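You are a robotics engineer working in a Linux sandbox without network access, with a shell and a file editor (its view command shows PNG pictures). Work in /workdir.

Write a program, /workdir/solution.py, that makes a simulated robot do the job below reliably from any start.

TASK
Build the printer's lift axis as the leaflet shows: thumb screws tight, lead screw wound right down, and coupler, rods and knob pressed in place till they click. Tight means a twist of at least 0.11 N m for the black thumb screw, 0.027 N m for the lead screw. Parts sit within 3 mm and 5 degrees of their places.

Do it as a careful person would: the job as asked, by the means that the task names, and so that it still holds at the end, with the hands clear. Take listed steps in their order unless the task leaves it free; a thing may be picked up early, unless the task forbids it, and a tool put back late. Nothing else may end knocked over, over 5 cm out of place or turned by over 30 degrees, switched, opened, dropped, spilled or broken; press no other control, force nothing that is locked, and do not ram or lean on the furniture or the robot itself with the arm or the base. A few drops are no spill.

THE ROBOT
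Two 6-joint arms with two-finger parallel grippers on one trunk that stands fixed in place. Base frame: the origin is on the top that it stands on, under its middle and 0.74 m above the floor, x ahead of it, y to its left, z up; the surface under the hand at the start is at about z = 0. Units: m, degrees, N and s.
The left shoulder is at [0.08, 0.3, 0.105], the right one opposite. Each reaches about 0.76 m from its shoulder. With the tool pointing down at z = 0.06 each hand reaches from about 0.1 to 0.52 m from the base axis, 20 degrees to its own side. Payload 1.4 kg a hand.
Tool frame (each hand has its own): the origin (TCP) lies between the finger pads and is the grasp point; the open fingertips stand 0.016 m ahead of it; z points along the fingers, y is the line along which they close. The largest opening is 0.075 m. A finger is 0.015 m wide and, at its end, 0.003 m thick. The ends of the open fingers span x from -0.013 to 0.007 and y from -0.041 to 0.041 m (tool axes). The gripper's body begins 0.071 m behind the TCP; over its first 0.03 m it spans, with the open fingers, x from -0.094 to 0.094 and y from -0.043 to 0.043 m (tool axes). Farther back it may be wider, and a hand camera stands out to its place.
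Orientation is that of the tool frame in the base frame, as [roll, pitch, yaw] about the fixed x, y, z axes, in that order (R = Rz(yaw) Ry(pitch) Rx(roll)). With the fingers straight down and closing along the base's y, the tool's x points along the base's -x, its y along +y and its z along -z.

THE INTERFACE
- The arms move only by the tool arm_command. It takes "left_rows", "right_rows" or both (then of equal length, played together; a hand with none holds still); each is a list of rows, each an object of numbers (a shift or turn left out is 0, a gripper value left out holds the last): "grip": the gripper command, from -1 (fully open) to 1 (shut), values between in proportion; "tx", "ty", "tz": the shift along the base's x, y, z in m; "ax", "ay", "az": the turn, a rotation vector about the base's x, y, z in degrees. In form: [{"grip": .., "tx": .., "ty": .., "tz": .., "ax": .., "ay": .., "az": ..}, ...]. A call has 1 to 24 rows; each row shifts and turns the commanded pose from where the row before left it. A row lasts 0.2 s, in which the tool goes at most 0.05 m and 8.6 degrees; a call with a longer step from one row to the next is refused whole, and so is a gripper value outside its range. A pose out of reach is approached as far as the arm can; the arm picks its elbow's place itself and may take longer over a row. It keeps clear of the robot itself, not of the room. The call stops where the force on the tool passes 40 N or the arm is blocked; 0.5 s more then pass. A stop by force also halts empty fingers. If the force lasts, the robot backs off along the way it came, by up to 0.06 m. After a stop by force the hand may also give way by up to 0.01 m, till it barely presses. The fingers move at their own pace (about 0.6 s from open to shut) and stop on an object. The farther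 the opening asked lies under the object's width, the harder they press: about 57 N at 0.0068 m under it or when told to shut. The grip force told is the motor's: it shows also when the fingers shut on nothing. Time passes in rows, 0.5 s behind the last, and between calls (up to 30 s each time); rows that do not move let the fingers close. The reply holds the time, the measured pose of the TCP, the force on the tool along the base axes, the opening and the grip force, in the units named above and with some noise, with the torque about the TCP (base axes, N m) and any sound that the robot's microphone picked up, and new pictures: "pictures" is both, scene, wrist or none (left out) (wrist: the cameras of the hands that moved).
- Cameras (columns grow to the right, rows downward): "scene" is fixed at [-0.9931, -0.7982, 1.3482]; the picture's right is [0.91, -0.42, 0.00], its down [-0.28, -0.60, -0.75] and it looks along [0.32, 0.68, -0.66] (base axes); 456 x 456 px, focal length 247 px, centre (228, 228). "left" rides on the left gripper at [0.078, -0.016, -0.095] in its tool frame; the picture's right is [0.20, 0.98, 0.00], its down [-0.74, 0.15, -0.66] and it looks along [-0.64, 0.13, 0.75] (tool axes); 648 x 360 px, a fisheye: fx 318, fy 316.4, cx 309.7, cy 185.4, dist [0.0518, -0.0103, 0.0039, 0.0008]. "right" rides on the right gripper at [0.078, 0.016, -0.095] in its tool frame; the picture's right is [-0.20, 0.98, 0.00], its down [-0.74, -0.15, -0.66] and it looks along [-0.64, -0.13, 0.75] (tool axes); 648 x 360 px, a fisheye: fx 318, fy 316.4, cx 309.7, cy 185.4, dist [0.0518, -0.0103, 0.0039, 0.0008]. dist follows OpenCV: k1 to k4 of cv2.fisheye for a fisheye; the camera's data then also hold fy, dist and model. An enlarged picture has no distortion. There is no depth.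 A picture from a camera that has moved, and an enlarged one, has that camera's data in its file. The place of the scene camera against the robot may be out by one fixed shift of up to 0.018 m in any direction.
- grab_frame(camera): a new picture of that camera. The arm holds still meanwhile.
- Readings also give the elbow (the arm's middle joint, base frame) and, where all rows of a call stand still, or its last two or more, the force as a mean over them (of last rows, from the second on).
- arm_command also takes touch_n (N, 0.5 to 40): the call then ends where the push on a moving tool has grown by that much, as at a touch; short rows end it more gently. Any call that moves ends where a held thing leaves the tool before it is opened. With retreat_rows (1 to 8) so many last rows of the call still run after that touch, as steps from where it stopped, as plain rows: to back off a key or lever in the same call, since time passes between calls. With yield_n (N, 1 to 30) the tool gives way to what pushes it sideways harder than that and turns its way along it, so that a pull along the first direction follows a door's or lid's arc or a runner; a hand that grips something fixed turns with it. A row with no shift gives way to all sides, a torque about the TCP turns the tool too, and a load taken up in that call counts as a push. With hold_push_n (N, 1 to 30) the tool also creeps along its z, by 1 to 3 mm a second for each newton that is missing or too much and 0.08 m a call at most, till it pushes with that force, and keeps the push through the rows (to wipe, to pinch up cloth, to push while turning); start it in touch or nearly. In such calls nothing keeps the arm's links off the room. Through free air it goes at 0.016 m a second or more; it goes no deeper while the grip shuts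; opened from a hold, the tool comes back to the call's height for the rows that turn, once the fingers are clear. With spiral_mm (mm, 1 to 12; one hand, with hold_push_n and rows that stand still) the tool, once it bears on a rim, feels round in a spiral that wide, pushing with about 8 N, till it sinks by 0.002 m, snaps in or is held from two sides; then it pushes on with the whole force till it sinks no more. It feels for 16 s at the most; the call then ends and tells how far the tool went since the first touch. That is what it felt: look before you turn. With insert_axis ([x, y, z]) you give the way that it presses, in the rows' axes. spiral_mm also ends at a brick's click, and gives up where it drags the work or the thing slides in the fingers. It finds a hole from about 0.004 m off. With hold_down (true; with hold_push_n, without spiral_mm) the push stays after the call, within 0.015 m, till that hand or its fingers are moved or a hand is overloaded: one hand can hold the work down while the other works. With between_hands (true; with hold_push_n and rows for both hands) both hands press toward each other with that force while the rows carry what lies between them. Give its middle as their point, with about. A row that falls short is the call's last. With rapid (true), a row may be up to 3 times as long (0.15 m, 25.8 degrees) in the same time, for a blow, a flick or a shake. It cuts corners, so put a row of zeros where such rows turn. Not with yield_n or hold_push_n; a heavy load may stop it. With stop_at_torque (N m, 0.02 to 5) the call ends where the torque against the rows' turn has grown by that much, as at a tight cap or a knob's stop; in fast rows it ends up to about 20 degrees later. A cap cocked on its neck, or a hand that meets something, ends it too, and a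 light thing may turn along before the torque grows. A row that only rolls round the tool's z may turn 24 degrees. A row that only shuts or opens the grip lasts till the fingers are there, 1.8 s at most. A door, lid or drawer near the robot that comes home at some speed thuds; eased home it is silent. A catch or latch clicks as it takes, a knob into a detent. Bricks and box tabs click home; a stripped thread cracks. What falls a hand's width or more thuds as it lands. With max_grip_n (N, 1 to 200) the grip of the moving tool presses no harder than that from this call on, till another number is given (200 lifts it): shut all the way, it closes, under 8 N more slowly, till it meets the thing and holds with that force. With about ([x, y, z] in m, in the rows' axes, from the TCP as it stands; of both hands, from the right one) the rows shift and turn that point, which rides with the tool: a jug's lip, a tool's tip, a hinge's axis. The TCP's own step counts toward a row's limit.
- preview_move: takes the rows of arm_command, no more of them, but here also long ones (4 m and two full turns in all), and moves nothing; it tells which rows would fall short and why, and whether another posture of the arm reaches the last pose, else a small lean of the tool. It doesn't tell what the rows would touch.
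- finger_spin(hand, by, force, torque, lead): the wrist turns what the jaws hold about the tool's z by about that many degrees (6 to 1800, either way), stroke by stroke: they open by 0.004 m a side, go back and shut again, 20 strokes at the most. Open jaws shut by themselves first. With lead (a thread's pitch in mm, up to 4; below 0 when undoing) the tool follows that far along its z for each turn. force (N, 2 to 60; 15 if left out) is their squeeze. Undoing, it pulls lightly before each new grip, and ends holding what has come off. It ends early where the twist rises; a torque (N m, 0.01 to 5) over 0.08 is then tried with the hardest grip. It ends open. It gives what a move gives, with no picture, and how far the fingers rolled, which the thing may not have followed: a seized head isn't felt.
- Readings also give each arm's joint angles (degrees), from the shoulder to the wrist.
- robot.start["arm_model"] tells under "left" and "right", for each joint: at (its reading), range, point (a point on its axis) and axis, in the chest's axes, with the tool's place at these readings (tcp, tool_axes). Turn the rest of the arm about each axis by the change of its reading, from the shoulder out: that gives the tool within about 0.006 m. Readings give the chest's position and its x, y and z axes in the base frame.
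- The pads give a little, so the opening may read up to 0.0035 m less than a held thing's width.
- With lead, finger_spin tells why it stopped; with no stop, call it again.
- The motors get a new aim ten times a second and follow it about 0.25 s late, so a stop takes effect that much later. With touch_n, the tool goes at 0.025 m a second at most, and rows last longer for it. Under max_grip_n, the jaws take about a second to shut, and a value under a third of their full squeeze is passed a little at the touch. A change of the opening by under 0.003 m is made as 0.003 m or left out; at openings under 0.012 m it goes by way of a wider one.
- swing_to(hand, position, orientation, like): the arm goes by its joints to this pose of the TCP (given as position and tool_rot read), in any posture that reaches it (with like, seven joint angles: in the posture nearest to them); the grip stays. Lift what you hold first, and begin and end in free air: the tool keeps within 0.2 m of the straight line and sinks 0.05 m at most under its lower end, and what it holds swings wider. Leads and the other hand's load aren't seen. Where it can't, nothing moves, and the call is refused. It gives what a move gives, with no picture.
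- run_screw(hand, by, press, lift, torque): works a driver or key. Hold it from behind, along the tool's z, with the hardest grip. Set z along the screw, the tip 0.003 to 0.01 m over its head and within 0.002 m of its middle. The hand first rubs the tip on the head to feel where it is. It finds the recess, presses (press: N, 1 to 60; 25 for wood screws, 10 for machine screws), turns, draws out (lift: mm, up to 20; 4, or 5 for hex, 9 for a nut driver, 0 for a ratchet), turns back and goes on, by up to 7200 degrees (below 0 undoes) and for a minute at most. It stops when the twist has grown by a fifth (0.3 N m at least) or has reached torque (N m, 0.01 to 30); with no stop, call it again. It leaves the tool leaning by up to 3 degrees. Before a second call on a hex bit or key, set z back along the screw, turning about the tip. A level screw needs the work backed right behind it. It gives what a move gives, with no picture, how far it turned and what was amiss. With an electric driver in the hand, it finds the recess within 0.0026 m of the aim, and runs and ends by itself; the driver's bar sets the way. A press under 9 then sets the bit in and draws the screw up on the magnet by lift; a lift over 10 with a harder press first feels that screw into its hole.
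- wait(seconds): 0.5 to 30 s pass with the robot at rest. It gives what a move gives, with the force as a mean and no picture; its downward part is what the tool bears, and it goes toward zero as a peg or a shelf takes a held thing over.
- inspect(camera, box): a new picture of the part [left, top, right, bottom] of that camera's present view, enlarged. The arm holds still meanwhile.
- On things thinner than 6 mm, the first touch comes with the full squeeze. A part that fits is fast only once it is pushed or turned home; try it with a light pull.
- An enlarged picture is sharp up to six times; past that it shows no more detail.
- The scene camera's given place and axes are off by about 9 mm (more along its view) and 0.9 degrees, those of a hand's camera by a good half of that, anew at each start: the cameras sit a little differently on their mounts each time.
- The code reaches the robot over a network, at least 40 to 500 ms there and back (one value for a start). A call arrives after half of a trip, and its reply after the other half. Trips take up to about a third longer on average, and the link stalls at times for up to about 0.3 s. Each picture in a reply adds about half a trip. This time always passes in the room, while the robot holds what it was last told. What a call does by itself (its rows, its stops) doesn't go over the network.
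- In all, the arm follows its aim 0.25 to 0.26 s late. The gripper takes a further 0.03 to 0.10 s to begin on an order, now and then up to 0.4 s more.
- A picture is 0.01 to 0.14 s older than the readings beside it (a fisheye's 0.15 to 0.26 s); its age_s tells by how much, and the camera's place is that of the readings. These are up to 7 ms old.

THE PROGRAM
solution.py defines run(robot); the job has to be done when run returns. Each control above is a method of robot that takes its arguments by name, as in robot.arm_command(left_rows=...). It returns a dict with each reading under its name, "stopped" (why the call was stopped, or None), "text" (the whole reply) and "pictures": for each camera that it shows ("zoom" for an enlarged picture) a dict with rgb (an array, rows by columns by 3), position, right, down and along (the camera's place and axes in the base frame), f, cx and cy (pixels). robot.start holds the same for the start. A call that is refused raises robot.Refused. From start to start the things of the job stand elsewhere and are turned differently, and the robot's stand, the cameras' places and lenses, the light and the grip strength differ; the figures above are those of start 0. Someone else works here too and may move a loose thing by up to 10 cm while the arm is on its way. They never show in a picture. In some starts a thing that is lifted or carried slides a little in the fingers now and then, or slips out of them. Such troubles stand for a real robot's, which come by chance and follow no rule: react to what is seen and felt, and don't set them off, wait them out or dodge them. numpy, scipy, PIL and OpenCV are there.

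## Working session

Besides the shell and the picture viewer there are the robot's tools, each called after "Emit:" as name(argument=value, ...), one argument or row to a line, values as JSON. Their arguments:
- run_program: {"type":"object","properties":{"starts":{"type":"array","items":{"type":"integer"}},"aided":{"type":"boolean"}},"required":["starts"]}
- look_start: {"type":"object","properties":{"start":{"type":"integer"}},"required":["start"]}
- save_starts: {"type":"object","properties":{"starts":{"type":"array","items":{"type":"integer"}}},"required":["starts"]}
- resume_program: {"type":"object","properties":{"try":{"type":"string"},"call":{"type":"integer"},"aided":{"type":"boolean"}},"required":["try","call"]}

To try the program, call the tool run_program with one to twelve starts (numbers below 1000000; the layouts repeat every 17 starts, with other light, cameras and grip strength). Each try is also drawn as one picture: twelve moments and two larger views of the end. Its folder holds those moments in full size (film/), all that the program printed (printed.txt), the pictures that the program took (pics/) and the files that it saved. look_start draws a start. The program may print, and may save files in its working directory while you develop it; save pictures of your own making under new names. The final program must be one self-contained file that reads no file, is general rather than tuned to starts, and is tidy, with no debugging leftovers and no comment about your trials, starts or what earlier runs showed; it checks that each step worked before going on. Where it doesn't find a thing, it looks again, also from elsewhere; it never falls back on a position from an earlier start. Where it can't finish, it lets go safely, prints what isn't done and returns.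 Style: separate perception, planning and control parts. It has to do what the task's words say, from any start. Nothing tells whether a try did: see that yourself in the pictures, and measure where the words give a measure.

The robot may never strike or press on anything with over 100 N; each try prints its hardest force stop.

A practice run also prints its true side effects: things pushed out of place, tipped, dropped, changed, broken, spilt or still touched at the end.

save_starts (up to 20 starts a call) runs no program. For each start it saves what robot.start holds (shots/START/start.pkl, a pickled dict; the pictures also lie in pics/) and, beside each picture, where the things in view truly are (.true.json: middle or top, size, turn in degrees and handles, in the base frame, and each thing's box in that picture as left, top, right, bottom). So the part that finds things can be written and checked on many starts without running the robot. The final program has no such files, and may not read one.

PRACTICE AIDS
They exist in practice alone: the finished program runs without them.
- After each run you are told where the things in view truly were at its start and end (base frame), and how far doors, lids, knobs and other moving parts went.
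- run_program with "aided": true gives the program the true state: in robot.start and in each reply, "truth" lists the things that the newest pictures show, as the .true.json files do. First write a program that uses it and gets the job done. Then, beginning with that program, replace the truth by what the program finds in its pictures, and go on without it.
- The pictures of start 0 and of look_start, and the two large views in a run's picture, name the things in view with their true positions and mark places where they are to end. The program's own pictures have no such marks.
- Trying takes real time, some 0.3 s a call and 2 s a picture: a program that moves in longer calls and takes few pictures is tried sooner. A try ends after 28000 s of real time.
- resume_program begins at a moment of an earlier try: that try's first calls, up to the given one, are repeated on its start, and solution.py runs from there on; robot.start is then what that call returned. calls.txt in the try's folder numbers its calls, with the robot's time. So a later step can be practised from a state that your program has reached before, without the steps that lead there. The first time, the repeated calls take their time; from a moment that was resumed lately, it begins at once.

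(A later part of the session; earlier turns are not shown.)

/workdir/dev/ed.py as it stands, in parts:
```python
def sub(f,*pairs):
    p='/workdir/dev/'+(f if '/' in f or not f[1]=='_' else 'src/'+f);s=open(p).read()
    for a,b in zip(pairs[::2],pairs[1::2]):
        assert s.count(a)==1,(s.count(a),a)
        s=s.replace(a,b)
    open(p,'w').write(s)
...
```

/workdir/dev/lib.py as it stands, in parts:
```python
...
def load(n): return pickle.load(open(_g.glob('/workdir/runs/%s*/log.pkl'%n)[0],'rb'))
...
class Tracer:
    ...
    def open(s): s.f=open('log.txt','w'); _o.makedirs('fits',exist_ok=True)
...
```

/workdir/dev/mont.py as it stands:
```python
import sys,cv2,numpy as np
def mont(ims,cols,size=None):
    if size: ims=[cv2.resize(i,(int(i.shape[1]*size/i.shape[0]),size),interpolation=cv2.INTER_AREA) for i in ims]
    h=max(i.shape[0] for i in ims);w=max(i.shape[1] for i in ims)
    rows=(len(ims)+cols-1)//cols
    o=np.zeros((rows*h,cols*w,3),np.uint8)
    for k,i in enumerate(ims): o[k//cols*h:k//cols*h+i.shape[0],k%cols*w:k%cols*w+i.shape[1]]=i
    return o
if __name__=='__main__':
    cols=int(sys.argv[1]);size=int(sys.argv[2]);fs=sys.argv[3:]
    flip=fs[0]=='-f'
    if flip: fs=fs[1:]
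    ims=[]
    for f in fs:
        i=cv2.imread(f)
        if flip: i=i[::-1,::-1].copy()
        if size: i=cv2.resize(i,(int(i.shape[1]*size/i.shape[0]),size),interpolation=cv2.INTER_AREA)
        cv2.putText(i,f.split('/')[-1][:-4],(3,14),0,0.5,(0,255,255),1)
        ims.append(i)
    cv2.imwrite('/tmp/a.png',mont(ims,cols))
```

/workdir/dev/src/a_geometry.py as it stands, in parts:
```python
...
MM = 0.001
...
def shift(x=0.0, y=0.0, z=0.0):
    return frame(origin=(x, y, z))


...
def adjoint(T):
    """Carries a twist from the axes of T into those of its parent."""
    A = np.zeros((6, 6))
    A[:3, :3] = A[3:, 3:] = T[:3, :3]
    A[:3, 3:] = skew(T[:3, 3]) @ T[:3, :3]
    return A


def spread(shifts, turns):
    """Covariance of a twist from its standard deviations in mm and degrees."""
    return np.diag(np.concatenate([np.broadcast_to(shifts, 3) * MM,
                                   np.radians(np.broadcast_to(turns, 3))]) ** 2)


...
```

```bash
cd /workdir/dev; cat src/h_control.py src/i_skills.py lib.py exp.py
```

```text
# ======================================================================================
# Control
# ======================================================================================

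class Setback(Exception):
    """Something did not go as planned; the step may be tried again."""


class Link:
    """Talks to the robot and keeps its newest readings."""

    def __init__(self, robot, belief):
        self.robot, self.belief = robot, belief
        self.readings, self.heard = {}, []
        self.take(robot.start)

    def take(self, reply):
        self.readings.update(reply)
        for hand in HANDS:
            if hand + '_position' in reply:
                q = solve_joints(hand, self.read_pose(hand))
                coarse = joints_of(hand, reply[hand + '_joint angles'])
                self.belief.note_joints(hand, q if np.abs(q - coarse).max() < 0.5 else coarse)
        return reply

    def call(self, control, **arguments):
        try:
            reply = getattr(self.robot, control)(**arguments)
        except self.robot.Refused as refusal:
            raise Setback(f'{control} was refused: {refusal}') from refusal
        TRACE('call', control=control, arguments=arguments, reply=reply)
        return self.take(reply)

    def picture(self, hand, box=None):
        if box is None:
            return self.call('grab_frame', camera=hand)['pictures'][hand]
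        return self.call('inspect', camera=hand, box=box)['pictures']['zoom']

    def read_pose(self, hand):
        axes = Rotation.from_euler('xyz', self.readings[hand + '_tool_rot'], degrees=True).as_matrix()
        return frame(axes, self.readings[hand + '_position'])

    def opening(self, hand):
        return self.readings[hand + '_gripper_width']

    def force(self, hand):
        return np.array(self.readings[hand + '_wrist_force'])

    def clock(self):
        return self.readings['clock']


def row_between(A, B):
    shift_, turn_ = B[:3, 3] - A[:3, 3], np.degrees(to_twist(frame(B[:3, :3] @ A[:3, :3].T))[3:])
    return dict(zip(('tx', 'ty', 'tz', 'ax', 'ay', 'az'), map(float, np.r_[shift_, turn_])))


def grip_for(opening):
    return float(np.clip(1 - opening / 0.0378, -1, 1)) if opening < FULL_OPENING - 0.001 else -1.0


class Arm:
    """Moves one hand to true poses.

    The joints are springs with friction, so each is aimed ahead by its slack and by what the load
    and the wanted push bend it."""

    USUAL_SLACK = np.array([0.2, 0.3, 0.45, 0.38, 0.36, 0.4])
    USUAL_TRAIL = np.array([0.0, 0.17, -0.3, 0.12, -0.1, 0.0])

    def __init__(self, link, belief, hand):
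        self.link, self.belief, self.hand = link, belief, hand
        self.aim = belief.reading[hand].copy()
        self.trail, self.slack = self.USUAL_TRAIL.copy(), self.USUAL_SLACK.copy()
        self.weight = self.push = 0.0

    def joints(self):
        return self.belief.true_joints(self.hand)

    def pose(self):
        return self.belief.pose(self.hand)

    def opening(self):
        return self.link.opening(self.hand)

    def carry(self, weight):
        self.weight = self.belief.load[self.hand] = weight

    def send(self, aims, grip=None, rest=0, **options):
        """Plays one row for each aim of the joints; gives the last reply."""
        poses = tool_at(self.hand, np.vstack([self.aim, aims]))
        rows = [row_between(A, B) for A, B in zip(poses, poses[1:])] + [{} for _ in range(rest)]
        if grip is not None:
            rows[0]['grip'] = grip
        for first in range(0, len(rows), 24):
            reply = self.link.call('arm_command', **{self.hand + '_rows': rows[first:first + 24]}, **options)
            if reply['stopped'] or 'out of reach' in reply['text']:
                self.lose_aim()
                return reply
        self.aim = aims[-1].copy()
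        return reply

    def lose_aim(self):
        self.aim = self.belief.reading[self.hand].copy()

    def follow(self, path, pace=1.0, grip=None, rest=1, push=None, twist=0.0, **options):
        """Goes through true postures from where the arm stands.

        A push (N, downward) is given where the hand touches something, a twist (N m) turns it about the vertical."""
        path = np.vstack([self.joints(), path])
        start = self.belief.reading[self.hand]
        fine = np.linspace(0, len(path) - 1, max(40, 4 * len(path)))
        path = np.c_[tuple(np.interp(fine, np.arange(len(path)), joint) for joint in path.T)]
        ahead = path[np.minimum(np.arange(len(path)) + 10, len(path) - 1)]
        behind = path[np.maximum(np.arange(len(path)) - (30 if len(fine) == 40 else 10), 0)]
        way = np.where(np.abs(ahead - behind) > 0.025, np.sign(ahead - behind), 0.0)
        pushes = np.interp(np.arange(len(path)), [0, 39], [self.push, push or 0.0])
        self.push = push or 0.0
        self.belief.load[self.hand] = self.weight - self.push
        readings = self.belief.readings_for(self.hand, path, np.where(way == 0, self.belief.play[self.hand], way))
        bend = yielding(self.hand, path, self.weight - pushes)
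        bend -= twist * joint_twists(chain(self.hand, path[-1]))[5] / STIFFNESS
        aims = np.clip(readings + self.trail + way * self.slack - bend, LOWEST - [0, 0, 20, 0, 0, 0], HIGHEST)
        reply = self.send(self.paced(aims, pace), grip, rest, **options)
        if push is None and not reply['stopped']:
            self.learn_friction(way[-1], self.belief.reading[self.hand] - start, readings[-1] - start)
        return reply

    def paced(self, aims, pace):
        """Picks the aims that make rows of even length, with a gentle start and end."""
        poses = tool_at(self.hand, np.vstack([self.aim, aims]))
        steps = np.linalg.norm(np.diff(poses[:, :3, 3], axis=0), axis=1) / 0.042
        turns = np.linalg.norm(np.diff(poses[:, :3, :3], axis=0), axis=(1, 2)) / np.sqrt(2) / np.radians(7.4)
        rows = np.r_[0, np.cumsum(np.maximum(steps, turns) / pace + 1e-9)]
        count = int(np.ceil(rows[-1]))
        lengths = np.r_[0.6, np.ones(count - 1), 0.4] if rows[-1] > 0.6 else np.ones(1)
        marks = np.cumsum(lengths) / lengths.sum() * rows[-1]
        return np.c_[tuple(np.interp(marks, rows, joint) for joint in np.vstack([self.aim, aims]).T)]

    def learn_friction(self, way, went, asked):
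        short = np.clip(asked - went, -0.7, 0.7)
        stuck = np.abs(went) < 0.05
        short = np.where(stuck, way * np.minimum(np.abs(asked), 0.15), short)
        self.trail = np.clip(self.trail + 0.3 * short, self.USUAL_TRAIL - 1.2, self.USUAL_TRAIL + 1.2)
        self.slack = np.clip(self.slack + 0.05 * way * short, 0.3 * self.USUAL_SLACK, 2 * self.USUAL_SLACK)

    def line(self, goal, point=(0, 0, 0)):
        """Postures that carry a point of the tool straight to where it lies at the goal pose."""
        at = shift(*point)
        A, B = self.pose() @ at, goal @ at
        twist = to_twist(inverse(A) @ B)
        count = 1 + int(max(norm(twist[:3]) / 0.006, np.degrees(norm(twist[3:])) / 3))
        return self.postures([between(A, B, share) @ inverse(at) for share in np.arange(1, count + 1) / count])

    def postures(self, poses):
        path = self.belief.solve(self.hand, np.array(poses))
        beyond = np.maximum(LOWEST - path, path - HIGHEST) + self.belief.errors[self.hand][0] * np.sign(-path)
        if not (beyond < 3).all() or np.abs(np.diff(np.vstack([self.joints(), path]), axis=0)).max() > 40:
            raise Setback('a pose is out of reach')
        return path

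    def glide(self, goal, point=(0, 0, 0), pace=0.5, **options):
        return self.follow(self.line(goal, point), pace, **options)

    def miss(self, goal, point):
        return apply(self.pose(), point) - apply(goal, point)

    def settle(self, goal, point=(0, 0, 0), within=0.0005, tries=6):
        """Corrects the pose till a point of the tool is over its place; gives the sideways miss."""
        for _ in range(tries):
            miss = self.miss(goal, point)
            TRACE('settle', miss=(miss * 1e3).round(1), dq=(self.joints() - self.belief.solve(self.hand, goal)).round(2))
            if norm(miss * [1, 1, 0.4]) < within and norm(to_twist(inverse(goal) @ self.pose())[3:]) < 0.015:
                break
            self.glide(goal, point, rest=0)
        return norm(self.miss(goal, point)[:2])

    def grip(self, opening, force=None):
        limit = {} if force is None else {'max_grip_n': force}
        return self.link.call('arm_command', **{self.hand + '_rows': [{'grip': grip_for(opening)}]}, **limit)


# Joint angles of the left arm, high above everything, from which its camera sees its side of the table.
SURVEY_POSTURES = np.array([[-24, -14, 93, 79, 15, -52], [-52, -26, 101, 77, 27, -58], [-28, 4, 68, 67, 28, -107],
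                            [10, -30, 96, 77, 11, -71], [45, -35, 113, 75, 43, -101], [65, -5, 99, 71, 37, -105],
                            [52, -1, 77, 83, -11, 103], [10, -36, 96, 82, -32, 105]], float)
PARKED = np.array([42.0, -26, 100, 78, 0, 0])
UNSEEN = [Block(shift(0.3, 0, 0.09), (1, 1, 0.09)), Block(shift(0.68, 0, 0.14), (0.3, 1, 0.135))]


def mirrored(hand, q):
    return q * [SIDE[hand], 1, 1, 1, SIDE[hand], SIDE[hand]]
import glob as _g, os as _o, pickle, time, json, sys
for _f in sorted(_g.glob('/workdir/dev/src/*.py')):
    exec(compile(open(_f).read(), _f, 'exec'))
np.set_printoptions(precision=4, suppress=True, linewidth=200)
from mont import mont
def load(n): return pickle.load(open(_g.glob('/workdir/runs/%s*/log.pkl'%n)[0],'rb'))
def cam_pose(p): return frame(Rotation.from_matrix(np.array([p['right'],p['down'],p['along']]).T).as_matrix(),p['position'])
def tool_pose(s,h): return frame(Rotation.from_euler('xyz',s[h+'_tool_rot'],degrees=True).as_matrix(),s[h+'_position'])
def tint0(rgb):
    t=tones_of(cv2.blur(rgb,(5,5)))[::4,::4].reshape(-1,3)
    m=(t[:,0]>0.05)&(t[:,0]<0.45)&(t[:,1]<-0.25)&(t[:,1]>-0.8)&(t[:,2]>3.8)
    return np.median(t[m,:2],0) if m.sum()>50 else np.array([0.22,-0.45])
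def draw(img,view,outline,T,col=(0,255,0),k=1):
    for p in view.project(apply(T,outline.points)):
        if np.abs(p).max()<5000: cv2.circle(img,(int(round(((p[0]+.5)*k-.5)*8)),int(round(((p[1]+.5)*k-.5)*8))),8,col,-1,cv2.LINE_AA,3)
    return img
def show(ims,cols,size=None,flip=True,name='/tmp/a.png'):
    cv2.imwrite(name,mont([np.ascontiguousarray(i[::-1,::-1,::-1] if flip else i[...,::-1]) for i in ims],cols,size))
class Tracer:
    """dev only: text log + pickled fits"""
    def __init__(s): s.f=None; s.n=0; s.link=None; s.calls=0; s.keep=True; s.quiet=()
    def open(s): s.f=open('log.txt','w'); _o.makedirs('fits',exist_ok=True)
    def say(s,*a):
        if s.f: print('[%d %.0f]'%(s.calls,s.link.clock() if s.link else 0),*a,file=s.f,flush=True)
    def __call__(s,what,**k):
        if not s.f or what in s.quiet: return
        if what=='call':
            s.calls+=1;r=k['reply']
            s.last=r
            if 'truth' in r: s.truth=r['truth']
            extra=[l for l in r.get('text','').splitlines() if not l.startswith(('clock','left_','right_','chest','left joints','right joints')) and k['control'] not in('inspect','grab_frame')]
            if extra or r.get('stopped'): s.say('  reply',k['control'],{a:b for a,b in k['arguments'].items() if 'rows' not in a},r.get('stopped'),extra)
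        elif what=='fit':
            f=k['fit'];d=to_twist(inverse(k['guess'])@f.pose)*[1e3,1e3,1e3,57.3,57.3,57.3]
            s.say('fit#%d'%s.n,k['hand'],k['name'],'sup %.2f n %d surprise %.1f'%(f.support,f.samples,k['surprise']),'' if k['good'] else 'BAD',d.round(1))
            if s.keep:
                v=k['view'];px=lambda T:v.project(apply(T,k['outline_at'](T).points))
                cv2.imwrite('fits/%d.jpg'%s.n,v.rgb[...,::-1],[cv2.IMWRITE_JPEG_QUALITY,97])
                pickle.dump(dict(name=k['name'],hand=k['hand'],guess=k['guess'],prior=k['prior'],pose=f.pose,info=f.information,sup=f.support,px=px(f.pose),px0=px(k['guess']),lens=(v.focal,v.centre,v.dist,v.table_tint),
                    around=[(n,inverse(s.link.belief.pose(camera_of(k['hand'])))@s.link.belief.pose(n)) for n in list(s.link.belief.local)+list(HANDS)],open={h:s.link.opening(h) for h in HANDS},cam=s.link.belief.pose(camera_of(k['hand'])),q=s.link.belief.reading[k['hand']],play=s.link.belief.play[k['hand']]),open('fits/%d.pkl'%s.n,'wb'))
            s.n+=1
        else: s.say(what,*['%s=%s'%(a,np.round(b,4) if isinstance(b,(np.ndarray,float)) else b) for a,b in k.items()])
TRACE=Tracer()
def rundir(n): return sorted(_g.glob('/workdir/runs/%s*'%n))[0]
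def getfit(run,i):
    d=rundir(run);f=pickle.load(open(f'{d}/fits/{i}.pkl','rb'));rgb=cv2.imread(f'{d}/fits/{i}.jpg')[...,::-1];fo,c,dist,tint=f['lens']
    f['view']=View(dict(rgb=rgb,f=fo[0],fy=fo[1],cx=c[0]+.5,cy=c[1]+.5,dist=dist,model='fisheye' if dist is not None else ''),tint);return f
def fit_around(f):
    others=[(shape_of(n),T) for n,T in f['around'] if n!=f['name'] and kind_of(n) in SHAPES and norm(T[:3,3]-f['pose'][:3,3])<0.2]
    return others,[(finger_bodies(f['open'][n]),T) for n,T in f['around'] if n in HANDS]
TRUE={'axis foot':'foot','lift motor':'motor','motor strap':'strap','black thumb screw':'screw','shaft coupler':'coupler','guide rod':'rod','stop sleeve':'sleeve','lift carriage':'carriage','brass bushing':'bushing','lead screw':'lead screw','top block':'top block','jog knob':'knob'}
"""dev helpers for aided experiments"""
from lib import *
class X_:
    pass
def setup(robot):
    TRACE.open();x=X_();x.belief=b=Belief();x.link=TRACE.link=Link(robot,b);x.eyes=Eyes(x.link,b);x.arms={h:Arm(x.link,b,h) for h in HANDS};x.extra=[]
    return x
def true_pose(t):
    k=TRUE[t['name']];T=on_table(*t['centre'][:2],t['yaw']+90*(k=='strap'),t['centre'][2])@turn(Y,t['tilt'])
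    return T@shift(*-middle_of(k))
def from_truth(x,truth):
    b=x.belief
    for t in truth:
        if t['name'] in TRUE:
            k=TRUE[t['name']];n=k
            if k in('screw','rod','sleeve','bushing'): n=k+(' 2' if k+' 1' in b.local else ' 1')
            T=true_pose(t)
            if t['tilt']==0 and k not in('rod','lead screw','screw'): T[2,3]=0
            b.put(n,'base',T,spread([1,1,0.2],[0.1,0.1,1]) if t['tilt']==0 else spread(2,2))
        elif t['name']=='leaflet': x.extra.append(Block(on_table(*t['centre'][:2],t['yaw'],t['centre'][2]),np.array(t['size'])/2))
        else: x.extra.append(Block(on_table(*t['centre'][:2],t['yaw'],t['centre'][2]),np.array(t['size'])/2))
    if not any(t['name']=='leaflet' for t in truth): x.extra.append(Block(shift(0.6,0.3,0.13),(0.1,0.45,0.135)))
    L=b.pose('lead screw');b.put('stand','base',on_table(L[0,3],L[1,3],90),spread([2,2,0.2],[0.1,0.1,0.5]))
def space(x,h,opening=None,skip=(),cargo=None):
    b=x.belief;blocks=list(x.extra)
    for n in b.local:
        if kind_of(n) in SHAPES and n not in skip and b.parent[n]!=h: blocks+=blocks_of(n,b.pose(n))
    if cargo: cargo=part_balls(cargo).copy(),b.local[cargo];cargo=np.c_[apply(cargo[1],cargo[0][:,:3]),cargo[0][:,3]]
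    return Space(b,h,blocks,x.link.opening(h) if opening is None else opening,x.link.opening(OTHER[h]),cargo)
def travel(x,h,q,sp=None,berth=0.018):
    sp=sp or space(x,h);r=sp.route(x.arms[h].joints(),q,berth)
    if r is None: TRACE.say('NO ROUTE');return False
    for k,n in enumerate(r): x.arms[h].follow([n],rest=int(k==len(r)-1))
    return True
def home(x,h):
    travel(x,h,x.belief.solve(h,shift(0.2,0.42*SIDE[h],0.22)@turn(Z,35*SIDE[h])@turn(Y,-20)@DOWN))
def lift(x):
    for h in HANDS:
        a=x.arms[h];p=a.pose()[:3,3]
        a.glide(shift(p[0],p[1],0.14)@turn(Y,-3)@frame(a.pose()[:3,:3]),rest=0);a.glide(shift(p[0]-0.01,p[1],0.23)@turn(Y,-20)@frame(a.pose()[:3,:3]),pace=1,rest=0)
        a.glide(shift(min(p[0],0.26),p[1],0.23)@frame(a.pose()[:3,:3]),pace=1,rest=0)
def calibrate(x,h,n=7):
    b=x.belief;x.eyes.measure_fingers(h)
    F=b.pose('foot')[:3,3]+[0,0,0.02];sp=space(x,h)
    P=viewing_poses(b.local[camera_of(h)],F,[0.2,0.26,0.32],[40,50,60,70,80],np.arange(0,360,10),[14],[-25,0,25]);q,g=sp.postures(P,6)
    ok=(g>=0.0299)&(P[:,2,3]>0.115)&(P[:,0,3]<0.33);q=q[ok];P=P[ok];w=np.array([1,1,1,1,1,0.6])
    first=np.argmax(P[:,2,3]-0.001*np.linalg.norm(q-x.arms[h].joints(),axis=1));ch=[first]
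    while len(ch)<n: ch.append(np.argmax(cdist(q*w,q[ch]*w).min(1)))
    order=[ch.pop(0)]
    while ch: order.append(ch.pop(int(np.argmin(cdist(q[[order[-1]]],q[ch])[0]))))
    for k,i in enumerate(order):
        if not travel(x,h,q[i],berth=0.028): continue
        if k==0:
            v=x.eyes.wide(h);T=b.relative(camera_of(h),'foot')[0]
            m=(likeness('teal',v.tones(cv2.blur(v.smooth,(3,3))))>0.5).astype(np.uint8);_,lab,stt,cen=cv2.connectedComponentsWithStats(m)
            c0=v.project(apply(T,[0,0,0.02]));j=1+np.argmax(stt[1:,4]/(100+np.linalg.norm(cen[1:]-c0,axis=1)))
            G=frame(Rotation.from_rotvec(np.cross(v.rays(c0),v.rays(cen[j]))).as_matrix())@T
            b.constrain(camera_of(h),'foot',G,np.linalg.inv(spread(6,10)))
        x.eyes.measure(h,'foot')
    report(x,h)
def report(x,h):
    b=x.belief;TRACE.say(h,'errors',b.errors[h].round(2).tolist(),'mount',b.local[camera_of(h)][:3,3].round(4),'sd',np.sqrt(np.diag(b.relative('base',h)[2])).round(4))
def look(x,h,name,n=1,el=(40,55,70),az=np.arange(0,360,10),d=(0.16,0.2),names=None):
    b=x.belief;sp=space(x,h);C=apply(b.pose(name),middle_of(name))
    P=viewing_poses(b.local[camera_of(h)],C,d,el,az,[8,16],[-20,0,20]);q,g=sp.postures(P,3);q=q[g>0.02]
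    if not len(q): TRACE.say('no view',h,name);return False
    ch=[np.argmin(np.linalg.norm(q-x.arms[h].joints(),axis=1))]
    while len(ch)<n: ch.append(np.argmax(cdist(q,q[ch]).min(1)))
    r=False
    for i in ch:
        if travel(x,h,q[i]): r=x.eyes.measure(h,*(names or [name]))
    return r
def save(x,name):
    pickle.dump(dict(b=x.belief.__dict__,arms={h:(a.aim,a.trail,a.slack,a.weight,a.push) for h,a in x.arms.items()},G=getattr(x,'G',None),tint=x.eyes.tint,lens=x.eyes.lens,extra=x.extra,calls=TRACE.calls,readings=x.link.readings),open(name+'.ck','wb'));TRACE.say('CHECKPOINT',name,TRACE.calls)
def restore(robot,run,name):
    TRACE.open();d=pickle.load(open(rundir(run)+'/'+name+'.ck','rb'));x=X_();x.belief=b=Belief();b.__dict__.update(d['b'])
    x.link=TRACE.link=Link.__new__(Link);x.link.robot=robot;x.link.belief=b;x.link.readings=d['readings'];x.link.heard=[]
    x.eyes=Eyes.__new__(Eyes);x.eyes.__dict__.update(link=x.link,belief=b,tint=d['tint'],lens=d['lens']);x.extra=d['extra'];TRACE.calls=d['calls']
    x.arms={h:Arm(x.link,b,h) for h in HANDS}
    for h in HANDS:
        for k,v in zip(('aim','trail','slack','weight','push'),d['arms'][h]): setattr(x.arms[h],k,v)
    x.G=d.get('G');TRACE.truth=robot.start.get('truth',[])
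    return x
def spaces(x,h,name,pose,opening):
    """room with the part at pose, and without it"""
    bare=space(x,h,opening,skip=(name,));bare.other=None;full=space(x,h,opening,skip=(name,));full.other=None;full.blocks=full.blocks+blocks_of(name,pose);return full,bare
def best_station(x,h,name,pose,grasps,rises,extra=0.012):
    H=HOLDS[kind_of(name)];S=H.spins();P=pose@S[None]@np.array([g for g,_ in grasps])[:,None]
    full,bare=spaces(x,h,name,pose,H.width+extra);flat=P.reshape(-1,4,4);c=np.full(len(flat),np.inf);ok=np.abs(flat[:,2,1])<0.06
    c[ok]=station_costs(full,flat[ok],rises,bare=bare);c=c.reshape(P.shape[:2]);k=c.argmin(1)
    return c[np.arange(len(k)),k],S[k]
def plan(x,name,goal,rise0=(0.03,),rise1=(0.02,0.035),hands=HANDS,grasps=None):
    H=HOLDS[kind_of(name)];G=grasps or H.grasps();best=None
    for h in hands:
        c0,s0=best_station(x,h,name,x.belief.pose(name),G,rise0);c1,s1=best_station(x,h,name,goal,G,rise1,0.008)
        c=c0+c1+[g[1] for g in G];i=c.argmin()
        if np.isfinite(c[i]) and (best is None or c[i]<best[0]): best=(c[i],h,G[i][0],s0[i],s1[i])
        TRACE.say('plan',name,h,'picks',np.isfinite(c0).sum(),'places',np.isfinite(c1).sum(),'best %.2f'%c[i],'tilt %.0f'%(180-lean_of(G[i][0])),'z',apply(G[i][0],PINCH)[2].round(4))
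    return best
def truth_of(x,name):
    p=apply(x.belief.pose(name),middle_of(name));c=[t for t in TRACE.truth if TRUE.get(t['name'])==kind_of(name)]
    if not c: return None
    t=min(c,key=lambda t:norm(t['centre']-p));return (t['centre'],t['yaw'],t['tilt'],'est',p.round(4).tolist(),round(yaw_of(x.belief.pose(name)),1),round(lean_of(x.belief.pose(name)),1))
def respin(b,name,S):
    b.local[name]=b.local[name]@S;A=np.eye(len(b.covariance));A[b.slots[name],b.slots[name]]=adjoint(inverse(S));b.covariance=A@b.covariance@A.T
def pick(x,h,name,G,S,rise=0.03,force=200,extra=0.014,measure=True):
    b=x.belief;a=x.arms[h];H=HOLDS[kind_of(name)];respin(b,name,S)
    if a.opening()<H.width+extra-0.002 or a.opening()>H.width+extra+0.004: a.grip(H.width+extra)
    yaw=yaw_of(b.pose(name));T=b.pose(name)@G
    assert travel(x,h,b.solve(h,T@shift(z=-BACK_OFF)))
    if measure: x.eyes.measure(h,name)
    T=b.pose(name)@G;a.glide(T@shift(z=-0.008),PINCH);a.glide(T,PINCH,pace=0.3);a.settle(T,PINCH,0.0007)
    r=a.grip(0,force);TRACE.say('gripped',name,'w',a.opening(),r[h+'_gripper_force'],'miss',(a.miss(T,PINCH)*1e3).round(1))
    b.hang(name,h);b.loosen(name,spread([0.7,1.5,0.5],[1,1,1.5 if H.symmetry else 0]));a.carry(H.weight)
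    a.glide(moved(a.pose(),rise*Z),pace=0.4)
    ok=x.eyes.measure(h,name);TRACE.say('in hand',name,ok,(to_twist(G@b.local[name])*[1e3,1e3,1e3,57.3,57.3,57.3]).round(1),'w',a.opening())
def tool_for(x,h,name,pose):
    b=x.belief
    if not HOLDS[kind_of(name)].symmetry:
        G=inverse(b.local[name]);want=heading((pose@x.G)[:3,1]);pose=pose@turn(Z,want-heading((pose@G)[:3,1]))
    return pose@inverse(b.local[name])
def hover(x,h,name,ref,rel,entry,G,look=None,tip=(0,0,0)):
    b=x.belief;a=x.arms[h];x.G=G
    goal=lambda rise:tool_for(x,h,name,b.pose(ref)@rel@shift(z=rise))
    assert travel(x,h,b.solve(h,goal(entry+0.02)),space(x,h,cargo=name),0.015)
    b.loosen(name,spread(0.3,[0.5,0.5,0]))
    x.eyes.measure(h,*(look or [ref]));x.eyes.measure(h,name)
    pt=apply(b.local[name],tip);a.glide(goal(entry+0.004),pt);m=a.settle(goal(entry+0.002),pt)
    TRACE.say('hover',name,'miss %.2f'%(m*1e3),'sd',(np.sqrt(np.diag(b.relative(ref,name)[2]))[:3]*1e3).round(2),truth_of(x,name),truth_of(x,ref))
    return goal,pt
def state(x,h,name,ref,rel,tag=''):
    d=to_twist(inverse(rel)@x.belief.relative(ref,name)[0])*[1e3,1e3,1e3,57.3,57.3,57.3]
    TRACE.say(tag,name,'off',d[:5].round(1),'F',x.link.force(h),'M',x.link.readings[h+'_moment'],'w',x.link.opening(h),(truth_of(x,name) or [])[:3]);return d
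def release(x,h,name,ref,extra=0.01,back=None):
    b=x.belief;a=x.arms[h];a.grip(HOLDS[kind_of(name)].width+extra);b.hang(name,ref);a.carry(0);b.loosen(name,spread(1,[1.5,1.5,1 if HOLDS[kind_of(name)].symmetry else 0]))
    a.glide(a.pose()@shift(z=-BACK_OFF) if back is None else moved(a.pose(),back))
def snap(x,h,name,tag):
    b=x.belief;T=b.relative(camera_of(h),name)[0];c=corners_of(shape_of(name));v=x.eyes.close(h,apply(T,c+0.012*np.sign(c-middle_of(name))))
    if v is not None: cv2.imwrite(tag+'.jpg',v.rgb[::-1,::-1,::-1])
```

```bash
cd /workdir/dev; cat ed.py; python3 - <<'E'
from ed import *
sub('src/a_geometry.py','''def spread(shifts, turns):
    """Covariance of a twist from its standard deviations in mm and degrees."""
    return np.diag(np.concatenate([np.broadcast_to(shifts, 3) * MM,
                                   np.radians(np.broadcast_to(turns, 3))]) ** 2)
''','''def spread(shifts, turns, about=(0, 0, 0)):
    """Covariance of a twist from its standard deviations in mm and in degrees about a point."""
    root = adjoint(shift(*about)) * np.r_[np.broadcast_to(shifts, 3) * MM, np.radians(np.broadcast_to(turns, 3))]
    return root @ root.T
''')
E
grep -n "sound\|click" /workdir/runs/*/log.txt | head -5; python3 - <<'E'
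import pickle
d=pickle.load(open('/workdir/shots/3/start.pkl','rb'));print([k for k in d]);print(d['text'][:1500])
E
```

```text
def sub(f,*pairs):
    p='/workdir/dev/'+(f if '/' in f or not f[1]=='_' else 'src/'+f);s=open(p).read()
    for a,b in zip(pairs[::2],pairs[1::2]):
        assert s.count(a)==1,(s.count(a),a)
        s=s.replace(a,b)
    open(p,'w').write(s)
def cut(f,a,b,new):
    p='/workdir/dev/'+(f if '/' in f or not f[1]=='_' else 'src/'+f);s=open(p).read()
    assert s.count(a)==1,(s.count(a),a)
    i=s.index(a);j=s.index(b,i+1) if b else len(s);open(p,'w').write(s[:i]+new+s[j:])
['stopped', 'text', 'clock', 'left_position', 'left_tool_rot', 'left_wrist_force', 'left_moment', 'left_gripper_width', 'left_gripper_force', 'left_joint angles', 'left_elbow', 'right_position', 'right_tool_rot', 'right_wrist_force', 'right_moment', 'right_gripper_width', 'right_gripper_force', 'right_joint angles', 'right_elbow', 'chest position', 'chest axes', 'pictures', 'arm_model']
clock: 0.0
left_position: [0.3949, 0.2954, 0.1092]
left_tool_rot: [-179.5, -1.3, -179.8]
left_wrist_force: [-0.8, -0.6, 0.0]
left_moment: [0.0, -0.01, -0.02]
left_gripper_width: 0.0751
left_gripper_force: 0.1
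left_joint angles: [0.5, 25.2, 0.0, 77.6, 78.5, 89.5, 0.7]
left_elbow: [0.192, 0.299, 0.3439]
right_position: [0.3989, -0.2953, 0.1188]
right_tool_rot: [179.6, -1.4, -180.0]
right_wrist_force: [-0.4, 0.5, -0.1]
right_moment: [0.03, 0.01, 0.01]
right_gripper_width: 0.0751
right_gripper_force: 0.0
right_joint angles: [0.5, 26.3, 0.0, 73.8, 81.3, 89.6, 0.6]
right_elbow: [0.1969, -0.299, 0.342]
chest position: [-0.0001, -0.0001, 0.1052]
chest axes: [[1.0, 0.0, 0.0], [0.0, 1.0, 0.0], [0.0, 0.0, 1.0]]
```

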